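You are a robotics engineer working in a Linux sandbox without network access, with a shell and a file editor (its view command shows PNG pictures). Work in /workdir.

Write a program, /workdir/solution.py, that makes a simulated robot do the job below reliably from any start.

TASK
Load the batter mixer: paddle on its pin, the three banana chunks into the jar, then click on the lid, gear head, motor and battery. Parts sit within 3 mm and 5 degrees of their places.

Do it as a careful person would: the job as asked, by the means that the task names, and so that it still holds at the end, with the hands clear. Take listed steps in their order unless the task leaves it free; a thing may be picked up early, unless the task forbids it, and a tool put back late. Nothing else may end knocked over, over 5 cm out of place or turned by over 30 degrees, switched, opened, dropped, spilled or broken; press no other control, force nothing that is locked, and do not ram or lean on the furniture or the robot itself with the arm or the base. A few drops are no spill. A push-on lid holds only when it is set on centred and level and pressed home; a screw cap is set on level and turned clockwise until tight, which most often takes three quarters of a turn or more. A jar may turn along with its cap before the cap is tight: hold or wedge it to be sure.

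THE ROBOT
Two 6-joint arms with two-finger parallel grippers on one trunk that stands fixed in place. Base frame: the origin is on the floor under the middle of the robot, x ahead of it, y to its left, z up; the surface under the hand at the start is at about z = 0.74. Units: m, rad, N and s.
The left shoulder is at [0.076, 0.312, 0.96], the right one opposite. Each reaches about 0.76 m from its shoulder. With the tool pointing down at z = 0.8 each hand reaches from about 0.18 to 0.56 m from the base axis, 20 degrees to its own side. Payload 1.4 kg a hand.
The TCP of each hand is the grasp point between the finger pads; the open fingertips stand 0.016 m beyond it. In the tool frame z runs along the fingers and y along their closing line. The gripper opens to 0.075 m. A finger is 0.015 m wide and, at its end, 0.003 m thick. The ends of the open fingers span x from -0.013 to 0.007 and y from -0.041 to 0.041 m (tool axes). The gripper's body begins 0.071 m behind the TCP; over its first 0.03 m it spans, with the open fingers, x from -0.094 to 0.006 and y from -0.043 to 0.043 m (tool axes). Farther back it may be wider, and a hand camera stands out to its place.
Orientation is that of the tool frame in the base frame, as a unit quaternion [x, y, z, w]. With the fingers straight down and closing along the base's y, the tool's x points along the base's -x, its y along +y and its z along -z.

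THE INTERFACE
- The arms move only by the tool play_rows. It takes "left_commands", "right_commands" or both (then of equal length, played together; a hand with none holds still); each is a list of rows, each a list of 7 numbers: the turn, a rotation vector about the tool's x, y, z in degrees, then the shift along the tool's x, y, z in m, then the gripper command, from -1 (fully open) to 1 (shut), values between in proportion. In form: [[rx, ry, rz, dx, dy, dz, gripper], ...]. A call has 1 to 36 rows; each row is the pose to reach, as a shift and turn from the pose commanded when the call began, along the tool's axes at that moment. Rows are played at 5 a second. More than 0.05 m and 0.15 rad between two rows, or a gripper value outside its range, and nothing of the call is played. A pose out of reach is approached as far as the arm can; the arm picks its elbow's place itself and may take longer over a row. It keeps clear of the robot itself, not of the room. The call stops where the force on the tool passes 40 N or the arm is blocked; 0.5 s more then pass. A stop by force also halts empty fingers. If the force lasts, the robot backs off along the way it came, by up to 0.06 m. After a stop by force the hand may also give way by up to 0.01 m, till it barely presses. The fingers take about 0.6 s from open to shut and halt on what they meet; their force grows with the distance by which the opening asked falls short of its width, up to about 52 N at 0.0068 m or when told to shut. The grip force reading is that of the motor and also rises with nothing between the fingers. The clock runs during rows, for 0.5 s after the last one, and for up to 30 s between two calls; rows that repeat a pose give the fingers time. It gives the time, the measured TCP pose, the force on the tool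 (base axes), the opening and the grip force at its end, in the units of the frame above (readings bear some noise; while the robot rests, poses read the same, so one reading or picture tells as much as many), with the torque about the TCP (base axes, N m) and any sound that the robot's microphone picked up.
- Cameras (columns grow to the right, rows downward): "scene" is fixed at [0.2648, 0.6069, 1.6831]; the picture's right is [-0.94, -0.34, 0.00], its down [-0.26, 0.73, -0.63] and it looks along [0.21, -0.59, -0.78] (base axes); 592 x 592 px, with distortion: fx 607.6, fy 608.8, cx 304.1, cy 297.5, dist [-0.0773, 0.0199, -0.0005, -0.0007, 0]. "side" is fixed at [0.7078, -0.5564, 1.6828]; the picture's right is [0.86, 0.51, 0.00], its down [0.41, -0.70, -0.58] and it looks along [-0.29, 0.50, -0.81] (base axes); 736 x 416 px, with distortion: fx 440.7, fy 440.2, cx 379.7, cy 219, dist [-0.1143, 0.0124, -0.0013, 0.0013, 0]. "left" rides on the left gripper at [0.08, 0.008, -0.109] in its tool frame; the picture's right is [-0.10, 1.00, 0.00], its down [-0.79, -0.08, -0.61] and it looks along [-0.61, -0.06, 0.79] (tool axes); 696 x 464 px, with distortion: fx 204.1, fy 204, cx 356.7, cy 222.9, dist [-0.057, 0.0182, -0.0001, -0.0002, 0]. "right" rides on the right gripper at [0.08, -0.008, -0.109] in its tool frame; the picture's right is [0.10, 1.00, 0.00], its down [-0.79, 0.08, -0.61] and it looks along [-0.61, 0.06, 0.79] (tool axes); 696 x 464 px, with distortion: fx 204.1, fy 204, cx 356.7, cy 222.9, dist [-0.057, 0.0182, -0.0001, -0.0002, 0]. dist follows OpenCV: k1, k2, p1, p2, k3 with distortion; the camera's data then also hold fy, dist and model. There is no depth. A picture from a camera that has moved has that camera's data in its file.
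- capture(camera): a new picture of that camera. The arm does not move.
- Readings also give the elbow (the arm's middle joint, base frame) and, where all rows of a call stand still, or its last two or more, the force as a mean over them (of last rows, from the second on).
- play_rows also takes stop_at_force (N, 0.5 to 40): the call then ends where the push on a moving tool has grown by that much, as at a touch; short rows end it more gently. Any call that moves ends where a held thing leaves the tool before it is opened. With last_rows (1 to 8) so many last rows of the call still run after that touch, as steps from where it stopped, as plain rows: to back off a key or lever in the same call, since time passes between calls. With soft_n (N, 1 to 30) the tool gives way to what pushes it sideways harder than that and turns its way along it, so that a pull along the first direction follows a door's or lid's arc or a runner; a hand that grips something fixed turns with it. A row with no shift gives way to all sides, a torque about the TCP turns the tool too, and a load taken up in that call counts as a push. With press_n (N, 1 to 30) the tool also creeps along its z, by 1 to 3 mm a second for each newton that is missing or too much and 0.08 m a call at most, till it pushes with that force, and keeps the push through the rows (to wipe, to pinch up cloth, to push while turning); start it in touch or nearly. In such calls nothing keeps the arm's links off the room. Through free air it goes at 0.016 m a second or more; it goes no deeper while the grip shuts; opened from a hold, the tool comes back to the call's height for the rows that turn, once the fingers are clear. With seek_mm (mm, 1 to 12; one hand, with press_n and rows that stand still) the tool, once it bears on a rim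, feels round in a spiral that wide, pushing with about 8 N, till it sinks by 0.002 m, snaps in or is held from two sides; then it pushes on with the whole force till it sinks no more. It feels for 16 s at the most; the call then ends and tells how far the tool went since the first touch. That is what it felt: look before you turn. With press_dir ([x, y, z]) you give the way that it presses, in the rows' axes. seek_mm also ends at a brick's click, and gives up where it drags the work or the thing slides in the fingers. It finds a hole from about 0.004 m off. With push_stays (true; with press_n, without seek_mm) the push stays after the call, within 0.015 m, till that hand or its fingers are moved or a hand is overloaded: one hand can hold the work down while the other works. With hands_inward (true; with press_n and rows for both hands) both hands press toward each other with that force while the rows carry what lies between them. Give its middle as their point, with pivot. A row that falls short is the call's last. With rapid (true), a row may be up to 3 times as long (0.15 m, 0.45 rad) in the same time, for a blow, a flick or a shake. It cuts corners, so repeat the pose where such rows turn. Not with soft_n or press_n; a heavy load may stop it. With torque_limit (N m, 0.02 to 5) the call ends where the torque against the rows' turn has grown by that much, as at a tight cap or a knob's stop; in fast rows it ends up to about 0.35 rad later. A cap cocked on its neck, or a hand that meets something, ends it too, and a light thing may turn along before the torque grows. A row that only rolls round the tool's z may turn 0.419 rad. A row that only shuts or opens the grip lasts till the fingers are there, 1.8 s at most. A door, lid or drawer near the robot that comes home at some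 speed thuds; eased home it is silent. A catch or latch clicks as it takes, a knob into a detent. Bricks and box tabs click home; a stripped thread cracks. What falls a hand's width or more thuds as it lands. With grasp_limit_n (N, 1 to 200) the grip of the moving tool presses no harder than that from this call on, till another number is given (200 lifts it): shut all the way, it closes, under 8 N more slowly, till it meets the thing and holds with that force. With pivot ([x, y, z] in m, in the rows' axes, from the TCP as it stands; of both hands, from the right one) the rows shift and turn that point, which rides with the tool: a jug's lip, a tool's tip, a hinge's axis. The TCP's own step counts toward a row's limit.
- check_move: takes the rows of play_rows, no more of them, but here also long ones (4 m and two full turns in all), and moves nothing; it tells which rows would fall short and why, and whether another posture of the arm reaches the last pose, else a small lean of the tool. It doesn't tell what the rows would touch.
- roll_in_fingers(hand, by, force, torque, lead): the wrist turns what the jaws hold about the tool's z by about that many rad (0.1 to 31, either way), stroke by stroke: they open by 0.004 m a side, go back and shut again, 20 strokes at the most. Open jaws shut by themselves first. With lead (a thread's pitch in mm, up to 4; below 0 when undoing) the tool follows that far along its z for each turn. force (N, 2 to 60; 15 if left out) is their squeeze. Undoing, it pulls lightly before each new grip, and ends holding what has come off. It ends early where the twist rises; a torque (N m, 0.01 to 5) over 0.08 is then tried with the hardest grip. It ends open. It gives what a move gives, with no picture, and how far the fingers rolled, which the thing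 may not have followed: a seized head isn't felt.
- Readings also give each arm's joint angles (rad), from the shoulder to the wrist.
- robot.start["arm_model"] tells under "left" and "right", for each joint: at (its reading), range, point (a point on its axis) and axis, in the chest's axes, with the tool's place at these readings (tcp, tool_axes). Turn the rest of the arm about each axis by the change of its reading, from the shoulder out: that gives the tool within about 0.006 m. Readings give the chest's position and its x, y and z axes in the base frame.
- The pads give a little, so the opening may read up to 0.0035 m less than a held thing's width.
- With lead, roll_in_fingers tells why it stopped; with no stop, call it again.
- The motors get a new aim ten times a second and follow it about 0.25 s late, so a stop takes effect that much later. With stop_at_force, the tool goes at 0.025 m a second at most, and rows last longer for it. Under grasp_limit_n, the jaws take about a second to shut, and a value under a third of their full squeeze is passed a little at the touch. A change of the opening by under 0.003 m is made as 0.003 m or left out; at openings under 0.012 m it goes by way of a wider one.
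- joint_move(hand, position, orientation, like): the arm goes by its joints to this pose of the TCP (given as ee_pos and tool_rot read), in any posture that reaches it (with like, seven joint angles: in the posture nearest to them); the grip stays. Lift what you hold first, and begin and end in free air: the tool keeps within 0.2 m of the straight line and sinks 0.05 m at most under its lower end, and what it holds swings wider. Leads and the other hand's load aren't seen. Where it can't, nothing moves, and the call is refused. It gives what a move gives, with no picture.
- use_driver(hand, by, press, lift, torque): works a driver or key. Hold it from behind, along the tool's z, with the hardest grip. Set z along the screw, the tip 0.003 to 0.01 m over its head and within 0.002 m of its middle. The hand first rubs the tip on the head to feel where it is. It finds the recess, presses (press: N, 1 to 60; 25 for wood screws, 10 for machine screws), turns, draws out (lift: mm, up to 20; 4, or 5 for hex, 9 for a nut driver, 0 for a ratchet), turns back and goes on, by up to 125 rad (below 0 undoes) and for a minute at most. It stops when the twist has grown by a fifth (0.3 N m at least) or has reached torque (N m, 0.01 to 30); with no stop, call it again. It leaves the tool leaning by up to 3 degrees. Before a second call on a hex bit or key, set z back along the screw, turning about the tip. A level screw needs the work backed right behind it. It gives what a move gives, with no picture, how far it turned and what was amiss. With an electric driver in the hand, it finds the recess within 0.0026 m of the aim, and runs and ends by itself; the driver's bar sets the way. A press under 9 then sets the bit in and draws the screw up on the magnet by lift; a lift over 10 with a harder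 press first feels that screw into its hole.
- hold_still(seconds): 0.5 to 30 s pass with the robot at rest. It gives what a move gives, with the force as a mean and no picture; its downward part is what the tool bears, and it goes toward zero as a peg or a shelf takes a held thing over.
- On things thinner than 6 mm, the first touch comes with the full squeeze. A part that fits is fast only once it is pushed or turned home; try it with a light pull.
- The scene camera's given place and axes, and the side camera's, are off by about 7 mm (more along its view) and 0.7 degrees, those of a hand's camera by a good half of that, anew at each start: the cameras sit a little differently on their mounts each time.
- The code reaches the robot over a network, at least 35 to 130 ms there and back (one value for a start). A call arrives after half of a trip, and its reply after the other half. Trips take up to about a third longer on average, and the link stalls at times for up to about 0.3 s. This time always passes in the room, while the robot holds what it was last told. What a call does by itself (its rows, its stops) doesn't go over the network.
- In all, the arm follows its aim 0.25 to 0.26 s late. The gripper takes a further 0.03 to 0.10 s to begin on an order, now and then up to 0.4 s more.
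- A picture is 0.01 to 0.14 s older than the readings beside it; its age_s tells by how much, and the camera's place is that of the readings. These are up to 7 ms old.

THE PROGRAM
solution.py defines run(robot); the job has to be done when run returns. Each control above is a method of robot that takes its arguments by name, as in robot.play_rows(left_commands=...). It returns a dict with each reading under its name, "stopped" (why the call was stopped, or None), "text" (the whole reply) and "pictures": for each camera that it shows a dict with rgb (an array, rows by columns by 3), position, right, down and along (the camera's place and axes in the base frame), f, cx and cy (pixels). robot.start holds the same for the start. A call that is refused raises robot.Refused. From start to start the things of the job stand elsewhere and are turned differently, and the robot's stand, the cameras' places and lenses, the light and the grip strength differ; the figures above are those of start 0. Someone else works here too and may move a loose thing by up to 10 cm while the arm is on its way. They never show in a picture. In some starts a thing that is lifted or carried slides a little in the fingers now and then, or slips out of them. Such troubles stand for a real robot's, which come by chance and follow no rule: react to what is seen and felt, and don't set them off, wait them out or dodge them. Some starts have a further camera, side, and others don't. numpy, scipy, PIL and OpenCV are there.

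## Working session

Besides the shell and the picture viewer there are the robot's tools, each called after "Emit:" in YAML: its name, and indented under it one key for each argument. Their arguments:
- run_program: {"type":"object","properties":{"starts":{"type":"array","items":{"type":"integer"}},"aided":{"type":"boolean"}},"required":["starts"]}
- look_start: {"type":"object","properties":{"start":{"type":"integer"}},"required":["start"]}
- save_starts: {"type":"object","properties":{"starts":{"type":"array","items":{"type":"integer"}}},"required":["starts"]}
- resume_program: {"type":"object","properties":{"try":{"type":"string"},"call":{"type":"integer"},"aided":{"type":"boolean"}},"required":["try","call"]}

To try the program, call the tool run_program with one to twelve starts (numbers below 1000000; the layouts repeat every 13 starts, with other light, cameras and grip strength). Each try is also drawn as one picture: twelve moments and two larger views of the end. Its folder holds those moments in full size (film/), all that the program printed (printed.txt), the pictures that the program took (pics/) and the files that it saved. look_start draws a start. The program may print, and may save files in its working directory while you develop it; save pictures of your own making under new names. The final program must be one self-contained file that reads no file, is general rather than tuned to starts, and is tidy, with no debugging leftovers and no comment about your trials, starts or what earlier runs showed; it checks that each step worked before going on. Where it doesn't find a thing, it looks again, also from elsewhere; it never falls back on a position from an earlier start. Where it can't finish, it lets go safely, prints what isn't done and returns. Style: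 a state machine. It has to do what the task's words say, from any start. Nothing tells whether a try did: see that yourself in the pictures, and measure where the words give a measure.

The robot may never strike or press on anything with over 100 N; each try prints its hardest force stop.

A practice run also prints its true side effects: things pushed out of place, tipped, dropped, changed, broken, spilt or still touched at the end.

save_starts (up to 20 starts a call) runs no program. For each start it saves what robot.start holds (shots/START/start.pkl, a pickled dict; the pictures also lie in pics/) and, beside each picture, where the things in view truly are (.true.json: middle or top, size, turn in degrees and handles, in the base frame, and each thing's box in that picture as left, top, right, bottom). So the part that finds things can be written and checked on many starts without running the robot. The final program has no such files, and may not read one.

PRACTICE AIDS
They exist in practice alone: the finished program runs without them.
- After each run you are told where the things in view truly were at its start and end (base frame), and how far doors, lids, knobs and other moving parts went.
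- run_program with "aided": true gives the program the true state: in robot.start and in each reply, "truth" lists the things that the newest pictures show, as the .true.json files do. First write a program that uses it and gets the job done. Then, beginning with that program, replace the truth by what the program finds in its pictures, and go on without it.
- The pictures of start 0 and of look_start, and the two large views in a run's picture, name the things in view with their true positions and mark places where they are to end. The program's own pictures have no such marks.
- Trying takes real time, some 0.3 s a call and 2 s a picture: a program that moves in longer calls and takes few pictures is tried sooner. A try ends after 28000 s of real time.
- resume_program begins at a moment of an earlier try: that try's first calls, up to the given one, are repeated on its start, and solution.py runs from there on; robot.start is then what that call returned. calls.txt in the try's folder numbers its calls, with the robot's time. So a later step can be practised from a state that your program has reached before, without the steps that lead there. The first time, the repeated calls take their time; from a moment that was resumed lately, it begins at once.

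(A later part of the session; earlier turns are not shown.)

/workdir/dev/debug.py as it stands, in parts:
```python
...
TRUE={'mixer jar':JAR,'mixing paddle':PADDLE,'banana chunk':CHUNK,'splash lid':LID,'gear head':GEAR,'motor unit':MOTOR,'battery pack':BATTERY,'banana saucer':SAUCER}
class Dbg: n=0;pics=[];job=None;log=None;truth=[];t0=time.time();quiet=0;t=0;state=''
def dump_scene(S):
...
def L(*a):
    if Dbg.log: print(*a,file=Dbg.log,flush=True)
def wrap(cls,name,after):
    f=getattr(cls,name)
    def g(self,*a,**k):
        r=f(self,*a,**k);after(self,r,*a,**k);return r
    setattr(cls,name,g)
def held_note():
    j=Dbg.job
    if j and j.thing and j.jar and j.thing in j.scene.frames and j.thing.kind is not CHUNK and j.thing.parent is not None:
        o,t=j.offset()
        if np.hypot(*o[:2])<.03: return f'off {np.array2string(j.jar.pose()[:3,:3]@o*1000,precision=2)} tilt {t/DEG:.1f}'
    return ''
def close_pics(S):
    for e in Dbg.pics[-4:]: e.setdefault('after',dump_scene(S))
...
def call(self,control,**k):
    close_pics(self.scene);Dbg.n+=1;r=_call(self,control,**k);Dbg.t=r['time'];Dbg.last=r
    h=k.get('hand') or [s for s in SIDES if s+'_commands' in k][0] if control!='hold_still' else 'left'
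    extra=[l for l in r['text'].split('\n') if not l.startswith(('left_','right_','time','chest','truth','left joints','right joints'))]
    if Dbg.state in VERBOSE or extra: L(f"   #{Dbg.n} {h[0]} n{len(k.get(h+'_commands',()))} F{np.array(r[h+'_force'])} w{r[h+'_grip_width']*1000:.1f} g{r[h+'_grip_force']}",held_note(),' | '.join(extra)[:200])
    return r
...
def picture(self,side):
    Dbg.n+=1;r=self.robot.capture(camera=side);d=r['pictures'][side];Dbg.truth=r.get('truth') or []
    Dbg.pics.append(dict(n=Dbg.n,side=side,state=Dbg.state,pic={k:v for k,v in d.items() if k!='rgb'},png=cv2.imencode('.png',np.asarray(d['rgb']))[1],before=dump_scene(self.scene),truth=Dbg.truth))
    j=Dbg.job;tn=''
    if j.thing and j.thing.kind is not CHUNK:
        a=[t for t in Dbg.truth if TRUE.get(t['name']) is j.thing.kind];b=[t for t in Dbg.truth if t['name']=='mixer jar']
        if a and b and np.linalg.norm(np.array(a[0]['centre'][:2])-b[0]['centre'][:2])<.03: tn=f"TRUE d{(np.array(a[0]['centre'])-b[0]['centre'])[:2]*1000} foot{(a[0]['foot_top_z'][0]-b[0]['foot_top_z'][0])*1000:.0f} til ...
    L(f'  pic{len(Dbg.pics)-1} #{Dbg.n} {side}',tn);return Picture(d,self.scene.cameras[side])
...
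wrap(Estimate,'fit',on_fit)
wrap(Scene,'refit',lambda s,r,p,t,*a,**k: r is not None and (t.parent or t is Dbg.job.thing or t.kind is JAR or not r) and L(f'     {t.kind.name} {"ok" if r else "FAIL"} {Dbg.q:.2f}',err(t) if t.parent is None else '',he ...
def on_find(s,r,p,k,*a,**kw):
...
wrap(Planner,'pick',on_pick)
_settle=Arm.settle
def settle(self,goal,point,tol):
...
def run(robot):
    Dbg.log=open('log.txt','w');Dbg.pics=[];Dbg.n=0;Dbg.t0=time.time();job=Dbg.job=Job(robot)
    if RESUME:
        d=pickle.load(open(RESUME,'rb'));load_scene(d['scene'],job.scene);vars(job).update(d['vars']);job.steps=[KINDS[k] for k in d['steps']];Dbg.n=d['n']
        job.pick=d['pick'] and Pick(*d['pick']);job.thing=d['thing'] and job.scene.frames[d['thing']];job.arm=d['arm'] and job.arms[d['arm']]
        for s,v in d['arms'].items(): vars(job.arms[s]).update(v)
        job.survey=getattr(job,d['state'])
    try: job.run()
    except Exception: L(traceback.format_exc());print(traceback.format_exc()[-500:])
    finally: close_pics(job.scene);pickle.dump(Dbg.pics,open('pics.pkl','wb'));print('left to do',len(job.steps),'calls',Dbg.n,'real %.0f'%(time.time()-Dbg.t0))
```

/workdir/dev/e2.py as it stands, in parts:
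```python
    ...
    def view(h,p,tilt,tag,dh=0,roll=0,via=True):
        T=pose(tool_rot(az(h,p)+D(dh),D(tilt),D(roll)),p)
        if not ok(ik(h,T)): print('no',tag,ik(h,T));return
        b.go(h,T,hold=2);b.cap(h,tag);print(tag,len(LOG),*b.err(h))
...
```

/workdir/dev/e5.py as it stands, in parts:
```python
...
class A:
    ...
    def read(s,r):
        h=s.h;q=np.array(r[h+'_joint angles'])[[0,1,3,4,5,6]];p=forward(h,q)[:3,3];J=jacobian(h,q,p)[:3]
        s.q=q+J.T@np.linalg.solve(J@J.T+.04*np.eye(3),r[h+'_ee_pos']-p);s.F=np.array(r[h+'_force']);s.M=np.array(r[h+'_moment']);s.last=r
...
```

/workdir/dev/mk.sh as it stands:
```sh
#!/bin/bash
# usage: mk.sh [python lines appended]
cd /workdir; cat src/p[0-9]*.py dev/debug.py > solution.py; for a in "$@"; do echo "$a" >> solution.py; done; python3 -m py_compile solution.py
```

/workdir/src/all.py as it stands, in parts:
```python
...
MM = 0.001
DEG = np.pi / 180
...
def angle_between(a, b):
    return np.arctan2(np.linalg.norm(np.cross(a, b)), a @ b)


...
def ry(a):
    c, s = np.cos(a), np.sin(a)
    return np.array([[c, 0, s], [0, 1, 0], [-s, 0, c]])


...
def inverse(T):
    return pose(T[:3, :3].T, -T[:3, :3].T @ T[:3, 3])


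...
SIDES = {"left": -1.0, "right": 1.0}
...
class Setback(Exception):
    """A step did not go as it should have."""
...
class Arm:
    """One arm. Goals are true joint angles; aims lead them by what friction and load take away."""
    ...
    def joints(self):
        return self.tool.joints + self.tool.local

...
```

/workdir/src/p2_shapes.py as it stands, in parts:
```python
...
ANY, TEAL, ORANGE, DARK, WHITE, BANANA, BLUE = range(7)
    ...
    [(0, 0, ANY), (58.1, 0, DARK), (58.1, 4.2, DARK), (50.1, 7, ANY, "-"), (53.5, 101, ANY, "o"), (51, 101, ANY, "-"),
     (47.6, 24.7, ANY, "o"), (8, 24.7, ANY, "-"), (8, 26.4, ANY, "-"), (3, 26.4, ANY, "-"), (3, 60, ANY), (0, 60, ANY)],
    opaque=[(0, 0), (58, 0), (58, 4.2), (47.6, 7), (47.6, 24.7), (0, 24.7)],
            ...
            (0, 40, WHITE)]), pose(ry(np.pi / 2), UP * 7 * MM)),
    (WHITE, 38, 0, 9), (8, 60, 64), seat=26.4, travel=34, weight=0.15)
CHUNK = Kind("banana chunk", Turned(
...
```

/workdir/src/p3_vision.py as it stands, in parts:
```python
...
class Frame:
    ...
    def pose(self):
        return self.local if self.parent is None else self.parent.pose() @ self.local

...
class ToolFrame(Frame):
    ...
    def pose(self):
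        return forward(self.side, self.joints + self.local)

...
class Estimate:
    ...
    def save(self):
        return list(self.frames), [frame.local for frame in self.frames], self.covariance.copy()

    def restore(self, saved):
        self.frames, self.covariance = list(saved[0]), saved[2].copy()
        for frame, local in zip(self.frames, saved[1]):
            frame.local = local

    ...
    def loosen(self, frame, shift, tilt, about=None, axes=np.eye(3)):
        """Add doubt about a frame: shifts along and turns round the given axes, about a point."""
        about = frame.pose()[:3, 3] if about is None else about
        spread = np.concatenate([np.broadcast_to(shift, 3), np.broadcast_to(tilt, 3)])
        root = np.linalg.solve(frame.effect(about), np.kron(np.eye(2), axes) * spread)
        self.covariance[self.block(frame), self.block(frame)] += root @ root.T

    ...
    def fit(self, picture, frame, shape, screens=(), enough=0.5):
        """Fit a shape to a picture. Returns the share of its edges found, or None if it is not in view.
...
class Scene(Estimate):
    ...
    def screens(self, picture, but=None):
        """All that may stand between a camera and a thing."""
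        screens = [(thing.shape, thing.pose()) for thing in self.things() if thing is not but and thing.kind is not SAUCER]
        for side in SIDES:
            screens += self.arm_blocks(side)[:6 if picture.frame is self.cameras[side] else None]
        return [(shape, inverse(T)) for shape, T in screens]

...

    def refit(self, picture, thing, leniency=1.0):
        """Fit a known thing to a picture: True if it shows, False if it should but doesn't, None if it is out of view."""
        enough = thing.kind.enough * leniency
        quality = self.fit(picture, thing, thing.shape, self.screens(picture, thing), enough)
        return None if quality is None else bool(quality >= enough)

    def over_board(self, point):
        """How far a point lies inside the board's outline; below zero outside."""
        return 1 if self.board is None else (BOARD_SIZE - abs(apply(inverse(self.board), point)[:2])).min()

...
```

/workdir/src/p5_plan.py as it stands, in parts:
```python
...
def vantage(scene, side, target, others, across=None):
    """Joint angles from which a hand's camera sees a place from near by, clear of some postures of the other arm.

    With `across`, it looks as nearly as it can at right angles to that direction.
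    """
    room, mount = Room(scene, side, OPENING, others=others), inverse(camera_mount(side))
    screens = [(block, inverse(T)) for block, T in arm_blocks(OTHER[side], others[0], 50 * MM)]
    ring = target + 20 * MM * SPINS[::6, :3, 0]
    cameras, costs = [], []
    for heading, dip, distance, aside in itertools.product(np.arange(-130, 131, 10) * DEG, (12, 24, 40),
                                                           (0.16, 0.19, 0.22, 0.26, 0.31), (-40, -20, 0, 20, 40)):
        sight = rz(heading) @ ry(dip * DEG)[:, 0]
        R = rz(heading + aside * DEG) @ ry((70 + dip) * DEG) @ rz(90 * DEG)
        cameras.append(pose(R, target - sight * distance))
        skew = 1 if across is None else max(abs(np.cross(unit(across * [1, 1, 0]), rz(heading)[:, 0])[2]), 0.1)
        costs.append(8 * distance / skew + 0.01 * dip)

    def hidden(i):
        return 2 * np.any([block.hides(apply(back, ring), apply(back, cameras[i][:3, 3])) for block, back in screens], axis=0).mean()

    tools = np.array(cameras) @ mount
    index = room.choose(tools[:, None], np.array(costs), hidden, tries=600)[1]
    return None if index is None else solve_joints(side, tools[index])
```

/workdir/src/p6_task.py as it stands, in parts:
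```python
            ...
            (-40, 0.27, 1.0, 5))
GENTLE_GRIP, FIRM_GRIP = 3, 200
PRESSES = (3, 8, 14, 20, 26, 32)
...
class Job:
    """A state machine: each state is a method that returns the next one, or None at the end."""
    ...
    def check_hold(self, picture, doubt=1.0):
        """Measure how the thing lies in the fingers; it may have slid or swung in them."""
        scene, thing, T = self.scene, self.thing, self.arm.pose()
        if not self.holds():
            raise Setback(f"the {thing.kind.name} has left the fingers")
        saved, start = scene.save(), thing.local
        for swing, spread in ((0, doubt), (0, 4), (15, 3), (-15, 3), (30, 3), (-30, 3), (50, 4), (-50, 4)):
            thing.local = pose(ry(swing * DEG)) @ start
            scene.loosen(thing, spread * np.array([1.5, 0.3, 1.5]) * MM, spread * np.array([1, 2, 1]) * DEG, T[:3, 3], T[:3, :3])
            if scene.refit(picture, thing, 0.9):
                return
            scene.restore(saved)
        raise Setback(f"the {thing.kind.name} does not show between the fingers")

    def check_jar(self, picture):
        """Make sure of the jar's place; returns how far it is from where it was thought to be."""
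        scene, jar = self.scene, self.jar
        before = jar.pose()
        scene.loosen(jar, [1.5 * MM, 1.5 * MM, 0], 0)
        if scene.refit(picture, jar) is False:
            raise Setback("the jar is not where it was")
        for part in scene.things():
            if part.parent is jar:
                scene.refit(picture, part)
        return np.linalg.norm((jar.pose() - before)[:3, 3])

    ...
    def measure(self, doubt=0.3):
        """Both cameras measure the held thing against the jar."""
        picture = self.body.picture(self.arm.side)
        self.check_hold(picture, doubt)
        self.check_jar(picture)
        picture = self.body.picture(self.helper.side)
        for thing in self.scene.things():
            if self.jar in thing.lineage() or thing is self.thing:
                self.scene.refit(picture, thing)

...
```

View /tmp/s.png

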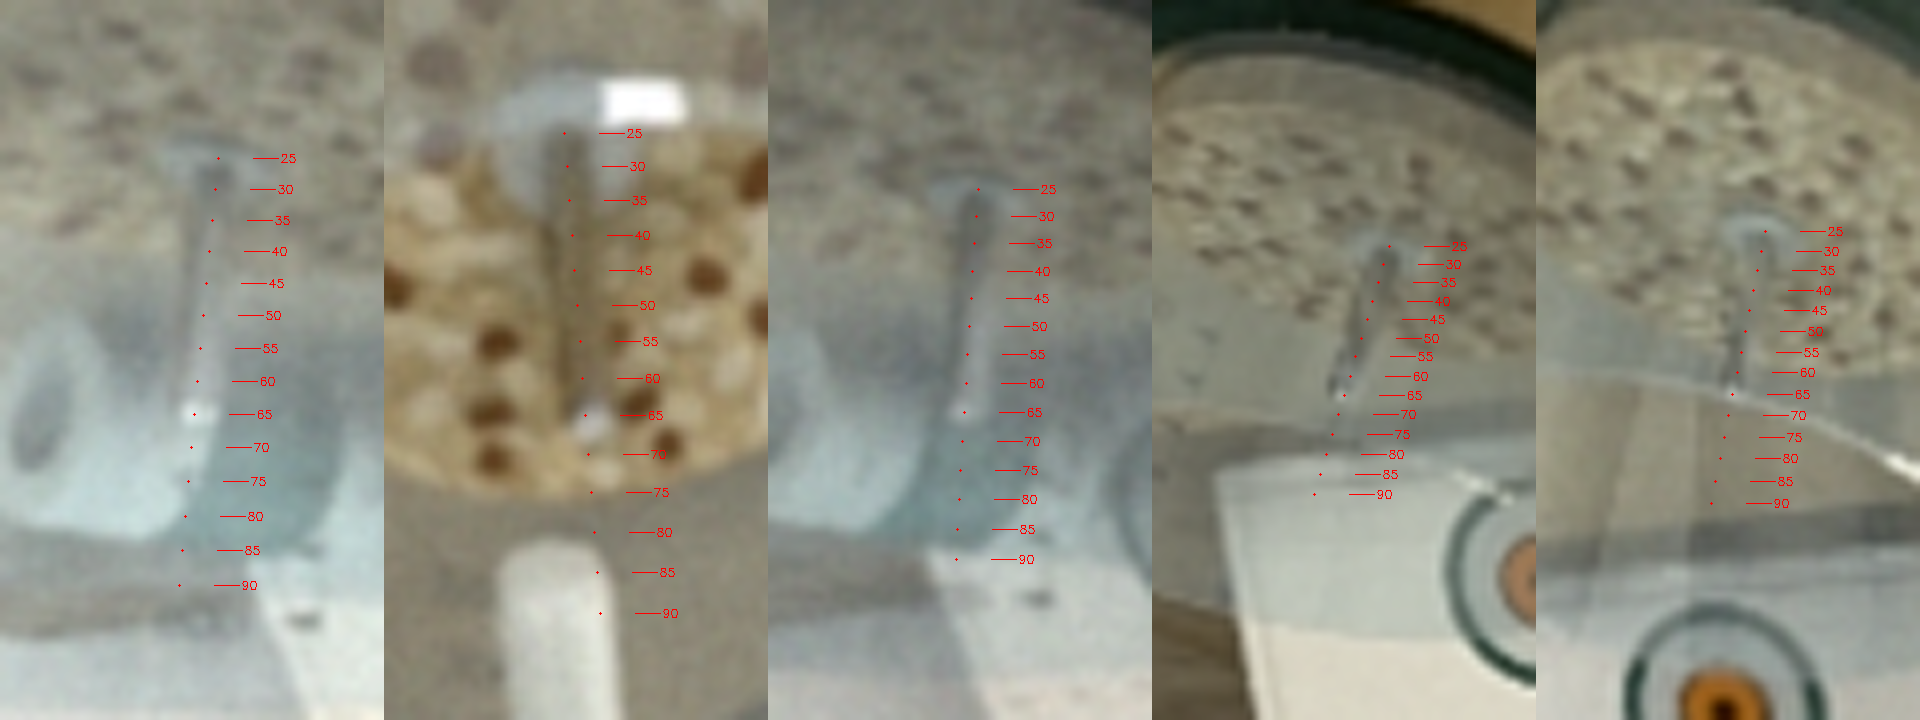

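```bash
cd /workdir; python3 - <<'E'
s=open('src/p2_shapes.py').read()
s=s.replace("(3, 26.4, ANY, \"-\"), (3, 60, ANY), (0, 60, ANY)]","(2.8, 26.4, ANY, \"-\"), (2.8, 65.5, ANY, \"-\"), (0, 66, ANY)]").replace("seat=26.4, travel=34","seat=26.4, travel=40")
open('src/p2_shapes.py','w').write(s)
s=open('src/p3_vision.py').read()
a=s.index('    def refit(self');b=s.index('    def over_board')
s=s[:a]+'''    def refit(self, picture, thing, enough=None):
        """Fit a known thing to a picture. Returns how well it shows: 0 if not well enough, None if it is out of view."""
        enough = enough or thing.kind.enough
        quality = self.fit(picture, thing, thing.shape, self.screens(picture, thing), enough)
        return quality and quality * (quality >= enough)

'''+s[b:]
open('src/p3_vision.py','w').write(s)
s=open('src/p6_task.py').read()
a=s.index('        saved, start = scene.save(), thing.local');b=s.index('    def check_jar')
s=s[:a]+'''        saved, start, fits = scene.save(), thing.local, []
        for swing, spread in ((0, doubt), (0, 4), (15, 3), (-15, 3), (30, 3), (-30, 3), (50, 4), (-50, 4)):
            thing.local = pose(ry(swing * DEG)) @ start
            scene.loosen(thing, spread * np.array([1.5, 0.3, 1.5]) * MM, spread * np.array([1, 2, 1]) * DEG, T[:3, 3], T[:3, :3])
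            fits.append(((scene.refit(picture, thing, TRACKED) or 0) * (1 if fits else 1.2), scene.save()))
            scene.restore(saved)
            if fits[0][0] > 0.8:
                break
        quality, best = max(fits, key=lambda each: each[0])
        if not quality:
            raise Setback(f"the {thing.kind.name} does not show between the fingers")
        scene.restore(best)

'''+s[b:]
s=s.replace("if scene.refit(picture, jar) is False:","if scene.refit(picture, jar, TRACKED) == 0:").replace("scene.refit(picture, part)","scene.refit(picture, part, TRACKED)")
s=s.replace("thing, 0.9):","thing, 0.9 * kind.enough):")
s=s.replace('''thing is self.thing:
                self.scene.refit(picture, thing)''','''thing is self.thing:
                self.scene.refit(picture, thing, TRACKED)''')
s=s.replace("GENTLE_GRIP, FIRM_GRIP","TRACKED = 0.3\nGENTLE_GRIP, FIRM_GRIP",1)
open('src/p6_task.py','w').write(s)
s=open('src/p5_plan.py').read()
s=s.replace("(-40, -20, 0, 20, 40)","(-32, -16, 0, 16, 32)").replace("+ 0.01 * dip)","+ 0.005 * dip + 0.003 * abs(aside))").replace("(12, 24, 40)","(14, 26, 40)")
open('src/p5_plan.py','w').write(s)
s=open('dev/debug.py').read()
s=s.replace("Dbg.t=r['time'];Dbg.last=r\n","Dbg.t=r['time'];Dbg.last=r;Dbg.calls.append(dict(n=Dbg.n,state=Dbg.state,k=k,r={a:b for a,b in r.items() if a not in('pictures','truth')},q={s:self.scene.tools[s].joints.copy() for s in SIDES},off={s:self.scene.tools[s].local.copy() for s in SIDES},before={s:self.arms[s].aim for s in SIDES},weight={s:self.arms[s].weight for s in SIDES}))\n")
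s=s.replace("class Dbg: n=0;","class Dbg: calls=[];n=0;").replace("Dbg.pics=[];Dbg.n=0","Dbg.pics=[];Dbg.calls=[];Dbg.n=0").replace("close_pics(job.scene);pickle.dump","close_pics(job.scene);pickle.dump(Dbg.calls,open('calls.pkl','wb'));pickle.dump")
s=s.replace("wrap(Scene,'refit',lambda s,r,p,t,*a,**k: r is not None and","wrap(Scene,'refit',lambda s,r,p,t,*a,**k: r is not None and not Dbg.quiet and")
s=s.replace("_settle=Arm.settle","""_hold=Job.check_hold
def check_hold(self,*a):
    Dbg.quiet=1;b=self.thing.local;T=None
    try: _hold(self,*a)
    finally: Dbg.quiet=0
    t=self.thing;S=self.scene;sv=S.save();q=S.fit(a[0],t,t.shape,S.screens(a[0],t),9);S.restore(sv)
    L(f'     hold q{q:.2f} slid {np.linalg.norm((t.local@inverse(b))[:3,3])*1000:.1f}mm {angle_between(b[:3,2],t.local[:3,2])/DEG:.1f}deg w{self.arm.width*1000:.1f}',held_note())
Job.check_hold=check_hold
_settle=Arm.settle""")
open('dev/debug.py','w').write(s)
E
dev/mk.sh
```

```text
(no output)
```

Emit:
run_program:
  starts: [1]
  aided: true

```text
start 1: the program ran to its end; ended at 125 s after 122 calls; force stops 0; side effects: mixer paddle is still touched; picture: runs/013_start1/film.png
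truly, at the start (base frame, m): mixer jar middle [0.54, 0.006, 0.804], turned 0.0 degrees; mixing paddle middle [0.492, 0.187, 0.8], turned -16.0 degrees; banana chunk middle [0.494, 0.343, 0.772], turned -91.0 degrees; banana chunk middle [0.488, 0.285, 0.772], turned -41.0 degrees; banana chunk middle [0.543, 0.309, 0.772], turned 9.0 degrees; splash lid middle [0.46, -0.296, 0.771], turned -91.0 degrees; gear head middle [0.49, -0.434, 0.776], turned 25.0 degrees; motor unit middle [0.592, -0.184, 0.777], turned 142.0 degrees; battery pack middle [0.591, -0.367, 0.772], turned 159.0 degrees; banana saucer middle [0.509, 0.312, 0.76], turned -91.0 degrees
truly, at the end (base frame, m): mixer jar middle [0.54, 0.006, 0.804], turned 0.0 degrees; mixing paddle middle [0.54, 0.006, 0.827], turned -32.0 degrees; banana chunk middle [0.494, 0.343, 0.772], turned -91.0 degrees; banana chunk middle [0.488, 0.285, 0.772], turned -41.0 degrees; banana chunk middle [0.543, 0.309, 0.772], turned 9.0 degrees; splash lid middle [0.46, -0.296, 0.771], turned -91.0 degrees; gear head middle [0.49, -0.434, 0.776], turned 25.0 degrees; motor unit middle [0.589, -0.186, 0.777], turned -130.0 degrees; battery pack middle [0.591, -0.367, 0.772], turned 159.0 degrees; mixer board middle [0.519, -0.013, 0.762], turned -91.0 degrees; mixer leaflet middle [0.769, 0.032, 0.873], turned -90.0 degrees; banana saucer middle [0.509, 0.312, 0.76], turned -91.0 degrees
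Setback: the left arm stopped: stopped in row 3 (left hand): the arm was blocked; the commanded pose is now the measured one
Not done: paddle, banana chunk, banana chunk, banana chunk, lid, gear head, motor, battery
left to do 8 calls 122 real 180
```

```bash
cd /workdir; wc -l src/*.py dev/debug.py; cat src/p6_task.py
```

```text
  1774 src/all.py
   145 src/p1_math.py
   293 src/p2_shapes.py
   467 src/p3_vision.py
   176 src/p4_motion.py
   314 src/p5_plan.py
   384 src/p6_task.py
   102 dev/debug.py
  3655 total


# ---------------------------------------------------------------- the job

STEPS = (PADDLE, CHUNK, CHUNK, CHUNK, LID, GEAR, MOTOR, BATTERY)
SEARCH_ORDER = (JAR, LID, MOTOR, BATTERY, GEAR, SAUCER, PADDLE, CHUNK)
LOOKOUTS = ((30, 0.36, 0.96, 32), (-22, 0.36, 0.96, 30), (5, 0.45, 0.95, 25), (0, 0.27, 1.0, 0), (45, 0.27, 1.0, 5),
            (-40, 0.27, 1.0, 5))
TRACKED = 0.3
GENTLE_GRIP, FIRM_GRIP = 3, 200
PRESSES = (3, 8, 14, 20, 26, 32)
MOST_SETBACKS, MOST_APPROACHES = 8, 16


def within(point, radius):
    return lambda grid: np.linalg.norm(grid - point[:2], axis=-1) < radius


class Job:
    """A state machine: each state is a method that returns the next one, or None at the end."""

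    def __init__(self, robot):
        self.body = Body(robot)
        self.scene, self.arms = self.body.scene, self.body.arms
        self.steps, self.drops = list(STEPS), []
        self.thing = self.arm = self.pick = None
        self.setbacks = self.approaches = 0
        self.fallen = False

    def run(self):
        state = self.survey
        while state:
            try:
                state = state()
            except Setback as setback:
                print(f"Setback: {setback}")
                self.setbacks += 1
                state = None if state == self.give_up else self.recover if self.setbacks <= MOST_SETBACKS else self.give_up

    # ------------------------------------------------------------ helpers

    @property
    def jar(self):
        return self.scene.one(JAR)

    @property
    def helper(self):
        return self.arms[OTHER[self.arm.side]]

    def loose(self, kind):
        return [thing for thing in self.scene.things(kind) if thing.parent is None]

    def missing(self):
        wanted = self.steps + [JAR]
        return [kind for kind in SEARCH_ORDER if len(self.loose(kind)) < wanted.count(kind)]

    def travel(self, arm, goal):
        if abs(goal - arm.joints).max() > 2 * DEG:
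            path = Room(self.scene, arm.side, arm.width).route(arm.joints, goal)
            if path is None:
                raise Setback(f"no free way for the {arm.side} arm")
            arm.follow(path, 0.5 if arm.weight else 0.8)

    def travel_to(self, arm, T):
        goal = solve_joints(arm.side, T)
        if np.isnan(goal).any():
            raise Setback(f"out of the {arm.side} arm's reach")
        self.travel(arm, goal)

    def park(self, *arms):
        for arm in arms:
            self.travel(arm, PARKED[arm.side])

    def look(self, side, but=()):
        """Take a picture, and place the camera by the things at rest in it."""
        picture = self.body.picture(side)
        eye = picture.frame.pose()[:3, 3]
        for thing in self.scene.things():
            if thing.parent is None and thing not in but and thing.kind is not PEG and np.linalg.norm(thing.middle() - eye) < SIGHT:
                self.scene.refit(picture, thing)
        return picture

    def on_table(self, grid):
        board = self.scene.board
        return grid[..., 0] < 0.72 if board is None else (grid - board[:2, 3]) @ board[:2, 0] < BOARD_SIZE[0] + 25 * MM

    def gather(self, pictures, kinds):
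        """Look in pictures for what is missing of some kinds."""
        for kind in kinds:
            saucer = self.scene.one(SAUCER)
            allowed = within(saucer.middle(), 0.07) if kind is CHUNK and saucer and not self.fallen else self.on_table
            while kind in self.missing() or (kind is SAUCER and CHUNK in self.missing() and not self.scene.one(SAUCER)):
                thing = self.scene.find(pictures, kind, allowed, self.fallen)
                if thing is None:
                    break
                for picture in pictures:
                    self.scene.refit(picture, thing)

    def search(self, kinds):
        """Look from one place after another till nothing of some kinds is missing."""
        for view in (None, *LOOKOUTS):
            for side, arm in self.arms.items():
                if not set(kinds) & set(self.missing()):
                    return
                goal = PARKED[side] if view is None else lookout(side, *view)
                self.park(self.arms[OTHER[side]])
                if Room(self.scene, side, OPENING).slack(goal) > 10 * MM:
                    self.travel(arm, goal)
                    self.gather([self.look(side)], [kind for kind in SEARCH_ORDER if kind in kinds])

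    def forget(self, thing):
        for each in self.scene.things():
            if thing in each.lineage():
                self.scene.remove(each)

    def holds(self):
        """Whether the opening is that of the thing between the fingers."""
        return self.thing is not None and self.thing.parent is self.arm.tool and self.arm.width > 2 * self.thing.kind.grip_radius - 7 * MM

    def check_hold(self, picture, doubt=1.0):
        """Measure how the thing lies in the fingers; it may have slid or swung in them."""
        scene, thing, T = self.scene, self.thing, self.arm.pose()
        if not self.holds():
            raise Setback(f"the {thing.kind.name} has left the fingers")
        saved, start, fits = scene.save(), thing.local, []
        for swing, spread in ((0, doubt), (0, 4), (15, 3), (-15, 3), (30, 3), (-30, 3), (50, 4), (-50, 4)):
            thing.local = pose(ry(swing * DEG)) @ start
            scene.loosen(thing, spread * np.array([1.5, 0.3, 1.5]) * MM, spread * np.array([1, 2, 1]) * DEG, T[:3, 3], T[:3, :3])
            fits.append(((scene.refit(picture, thing, TRACKED) or 0) * (1 if fits else 1.2), scene.save()))
            scene.restore(saved)
            if fits[0][0] > 0.8:
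                break
        quality, best = max(fits, key=lambda each: each[0])
        if not quality:
            raise Setback(f"the {thing.kind.name} does not show between the fingers")
        scene.restore(best)

    def check_jar(self, picture):
        """Make sure of the jar's place; returns how far it is from where it was thought to be."""
        scene, jar = self.scene, self.jar
        before = jar.pose()
        scene.loosen(jar, [1.5 * MM, 1.5 * MM, 0], 0)
        if scene.refit(picture, jar, TRACKED) == 0:
            raise Setback("the jar is not where it was")
        for part in scene.things():
            if part.parent is jar:
                scene.refit(picture, part, TRACKED)
        return np.linalg.norm((jar.pose() - before)[:3, 3])

    def seat(self):
        return self.jar.pose() @ pose(p=UP * self.thing.kind.seat)

    def tool_for(self, foot):
        """The tool pose that stands the held thing along the jar's axis, with its foot at a point."""
        T = self.thing.pose()
        return pose(turn_between(T[:3, 2], self.jar.pose()[:3, 2]) @ T[:3, :3], foot) @ inverse(self.thing.local)

    def offset(self):
        """The thing's foot relative to its seat, and its tilt."""
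        T = inverse(self.seat()) @ self.thing.pose()
        return T[:3, 3], angle_between(T[:3, 2], UP)

    def let_go(self, parent, opening):
        self.arm.weight = 0
        self.scene.attach(self.thing, parent)
        self.arm.set_opening(opening)

    def back_off(self):
        self.arm.go(stand_off(self.arm.pose()), pace=0.4)

    def next_step(self):
        self.steps.pop(0)
        self.thing, self.fallen = None, False
        self.setbacks = self.approaches = 0
        return self.choose

    # ------------------------------------------------------------ states

    def survey(self):
        for side, arm in self.arms.items():
            arm.hold_here()
            arm.follow([PARKED[side]])
        pictures = [self.body.picture(side) for side in SIDES]
        for side, picture in zip(SIDES, pictures):
            self.scene.align_camera(picture, side)
        self.gather(pictures, [JAR, SAUCER])
        self.scene.find_board(pictures)
        self.gather(pictures, SEARCH_ORDER)
        self.search(SEARCH_ORDER)
        return self.choose

    def choose(self):
        if not self.steps:
            return self.finish
        kind = self.steps[0]
        if not (self.jar and self.loose(kind)):
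            self.search([JAR, kind])
        if not (self.jar and self.loose(kind)):
            self.fallen = True
            raise Setback(f"no {kind.name if self.jar else 'jar'} in sight")
        self.thing = min(self.loose(kind), key=lambda thing: thing.middle()[0])
        return self.approach

    def approach(self):
        scene, kind = self.scene, self.thing.kind
        self.approaches += 1
        self.pick = Planner(scene, self.thing).pick()
        if self.pick is None or self.approaches > MOST_APPROACHES:
            self.forget(self.thing)
            raise Setback(f"no way to take up the {kind.name}")
        self.arm, planned = self.arms[self.pick.side], self.thing.pose()
        self.park(self.helper)
        self.arm.set_opening(self.pick.opening)
        self.travel_to(self.arm, stand_off(planned @ self.pick.grasp))
        picture, middle = self.look(self.arm.side, [self.thing]), self.thing.middle()
        scene.remove(self.thing)
        self.thing = (scene.find([picture], kind, within(middle, 0.03), self.fallen, [planned])
                      or scene.find([picture], kind, within(middle, 0.13), self.fallen))
        if self.thing is None:
            raise Setback(f"the {kind.name} is not where it was")
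        T = self.thing.pose()
        if np.linalg.norm(self.thing.middle() - middle) > 12 * MM or angle_between(T[:3, 2], planned[:3, 2]) > 12 * DEG:
            return self.approach
        pick = Planner(scene, self.thing).pick(self.arm.side, planned @ self.pick.grasp)
        if pick is None or pick.cost > self.pick.cost + 1:
            return self.approach
        self.pick = pick
        return self.grasp

    def grasp(self):
        scene, arm, thing, kind = self.scene, self.arm, self.thing, self.thing.kind
        for _ in range(3):
            arm.go(thing.pose() @ self.pick.grasp, tolerance=1 * MM)
            scene.loosen(thing, [1.5 * MM, 1.5 * MM, 0], 1 * DEG, thing.middle())
            if not scene.refit(self.body.picture(arm.side), thing, 0.9 * kind.enough):
                raise Setback(f"the {kind.name} is not between the fingers")
            if np.linalg.norm((thing.pose() @ self.pick.grasp - arm.pose())[:3, 3]) < 2.5 * MM:
                break
        arm.set_opening(0, grasp_limit_n=GENTLE_GRIP if kind is CHUNK else FIRM_GRIP)
        if kind is PADDLE and not scene.one(PEG):
            scene.add(Thing(PEG, thing.pose()))
        scene.attach(thing, arm.tool)
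        if not self.holds():
            raise Setback(f"the fingers missed the {kind.name}")
        axis = thing.local[:3, 2]
        crossing = thing.local[:3, 3] - axis * (thing.local[:3, 3] @ axis)
        if arm.width < 2 * kind.grip_radius + 1 * MM:
            thing.local = (pose(turn_between(axis, axis * [1, 0, 1]), crossing * [1, 0, 1]) @ shifted(thing.local, -crossing))
        arm.weight = kind.weight
        arm.go(lifted(arm.pose(), lift_height(kind)))
        self.check_hold(self.body.picture(arm.side))
        return self.carry

    def carry(self):
        if self.thing.kind is CHUNK:
            return self.drop
        planner = Planner(self.scene, self.thing)
        goal = None if self.pick.staged else planner.seat_pose(self.arm.side)
        if goal is not None:
            self.travel_to(self.arm, lifted(goal, clear_height(self.thing.kind)))
            return self.align
        self.goal = planner.stage_pose(self.arm.side)
        if self.goal is None:
            raise Setback(f"nowhere to set the {self.thing.kind.name} down")
        return self.stage

    def stage(self):
        arm, thing = self.arm, self.thing
        place = self.goal @ thing.local
        self.travel_to(arm, lifted(self.goal, lift_height(thing.kind)))
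        self.check_hold(self.look(arm.side))
        T = thing.pose()
        goal = pose(turn_between(T[:3, 2], place[:3, 2]) @ T[:3, :3], place[:3, 3]) @ inverse(thing.local)
        arm.go(lifted(goal, 8 * MM), tolerance=1.5 * MM)
        arm.go(lifted(goal, -4 * MM), pace=0.1)
        arm.weight = 0
        arm.push(arm.joints, -UP, arm.pose()[:3, 3])
        self.let_go(None, OPENING)
        self.back_off()
        return self.approach

    def drop(self):
        scene, arm, chunk = self.scene, self.arm, self.thing
        for _ in range(3):
            goal = drop_pose(scene, arm.side, chunk, self.drops)
            if goal is None:
                raise Setback("no way to bring a chunk over the jar")
            place = inverse(self.jar.pose()) @ goal @ chunk.local
            self.travel_to(arm, lifted(goal, 65 * MM))
            picture = self.body.picture(arm.side)
            self.check_hold(picture)
            if self.check_jar(picture) < 10 * MM:
                break
        goal = self.jar.pose() @ place @ inverse(chunk.local)
        arm.go(lifted(goal, 35 * MM), tolerance=1.5 * MM)
        arm.go(goal, tolerance=1.5 * MM)
        self.drops.append(apply(inverse(self.jar.pose()), chunk.middle()))
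        self.let_go(None, 2 * CHUNK.grip_radius + 8 * MM)
        scene.remove(chunk)
        arm.go(lifted(goal, 65 * MM))
        self.body.picture(arm.side)
        return self.next_step()

    def measure(self, doubt=0.3):
        """Both cameras measure the held thing against the jar."""
        picture = self.body.picture(self.arm.side)
        self.check_hold(picture, doubt)
        self.check_jar(picture)
        picture = self.body.picture(self.helper.side)
        for thing in self.scene.things():
            if self.jar in thing.lineage() or thing is self.thing:
                self.scene.refit(picture, thing, TRACKED)

    def align(self):
        scene, arm, kind = self.scene, self.arm, self.thing.kind
        picture = self.body.picture(arm.side)
        self.check_hold(picture)
        if self.check_jar(picture) > 15 * MM:
            return self.carry
        entry = apply(self.seat(), UP * kind.travel)
        postures = [arm.line(self.tool_for(foot))[-1] for foot in (entry, self.seat()[:3, 3])] + [arm.joints]
        view = vantage(scene, self.helper.side, entry, postures, entry - picture.frame.pose()[:3, 3])
        if view is not None:
            self.helper.set_opening(OPENING)
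            self.travel(self.helper, view)
        foot = apply(self.seat(), UP * (clear_height(kind) - 5 * MM))
        arm.go(self.tool_for(foot), foot, 1.5 * MM)
        for attempt in range(7):
            seat = self.seat()
            entry = apply(seat, UP * kind.travel)
            way_down = jacobian(arm.side, arm.joints, entry)[:3, 1]
            hover = entry + way_down * (HOVER + (3 * MM if attempt == 0 else 0)) / (way_down @ seat[:3, 2])
            miss = self.thing.pose()[:3, 3] - hover
            miss -= way_down * miss[2] / way_down[2]
            if attempt > 1 and np.linalg.norm(miss) < 0.4 * MM and self.offset()[1] < 1.2 * DEG:
                break
            arm.go(self.tool_for(hover), hover, 0.25 * MM if attempt else 1 * MM)
            self.measure()
        return self.insert

    def insert(self):
        arm, kind, seat = self.arm, self.thing.kind, self.seat()
        for _ in range(6):
            to_go = self.offset()[0][2] - kind.travel + 2.5 * MM
            if to_go < 0.5 * MM:
                break
            arm.nudge(np.eye(6)[1] * min(to_go, 5 * MM) / 0.5)
        home = arm.line(self.tool_for(seat[:3, 3]))
        arm.follow(home, 0.08)
        self.measure()
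        clicks = self.body.clicks
        for force in PRESSES:
            arm.push(home[-1], -force * seat[:3, 2], seat[:3, 3])
            if self.body.clicks > clicks:
                break
        arm.weight = 0
        for share in (0.6, 0.2, 0.03):
            arm.push(home[-1], -share * force * seat[:3, 2], seat[:3, 3])
        self.measure(1)
        return self.release

    def release(self):
        thing = self.thing
        self.let_go(self.jar, thing.kind.opening)
        self.back_off()
        self.scene.loosen(thing, 1 * MM, 1 * DEG)
        for side in SIDES:
            self.check_jar(self.body.picture(side))
        offset, tilt = self.offset()
        self.park(self.helper, self.arm)
        return self.next_step()

    def recover(self):
        return self.give_up

    def finish(self):
        self.park(*self.arms.values())

    def give_up(self):
        print("Not done: " + ", ".join(kind.name for kind in self.steps))


def run(robot):
    Job(robot).run()
```

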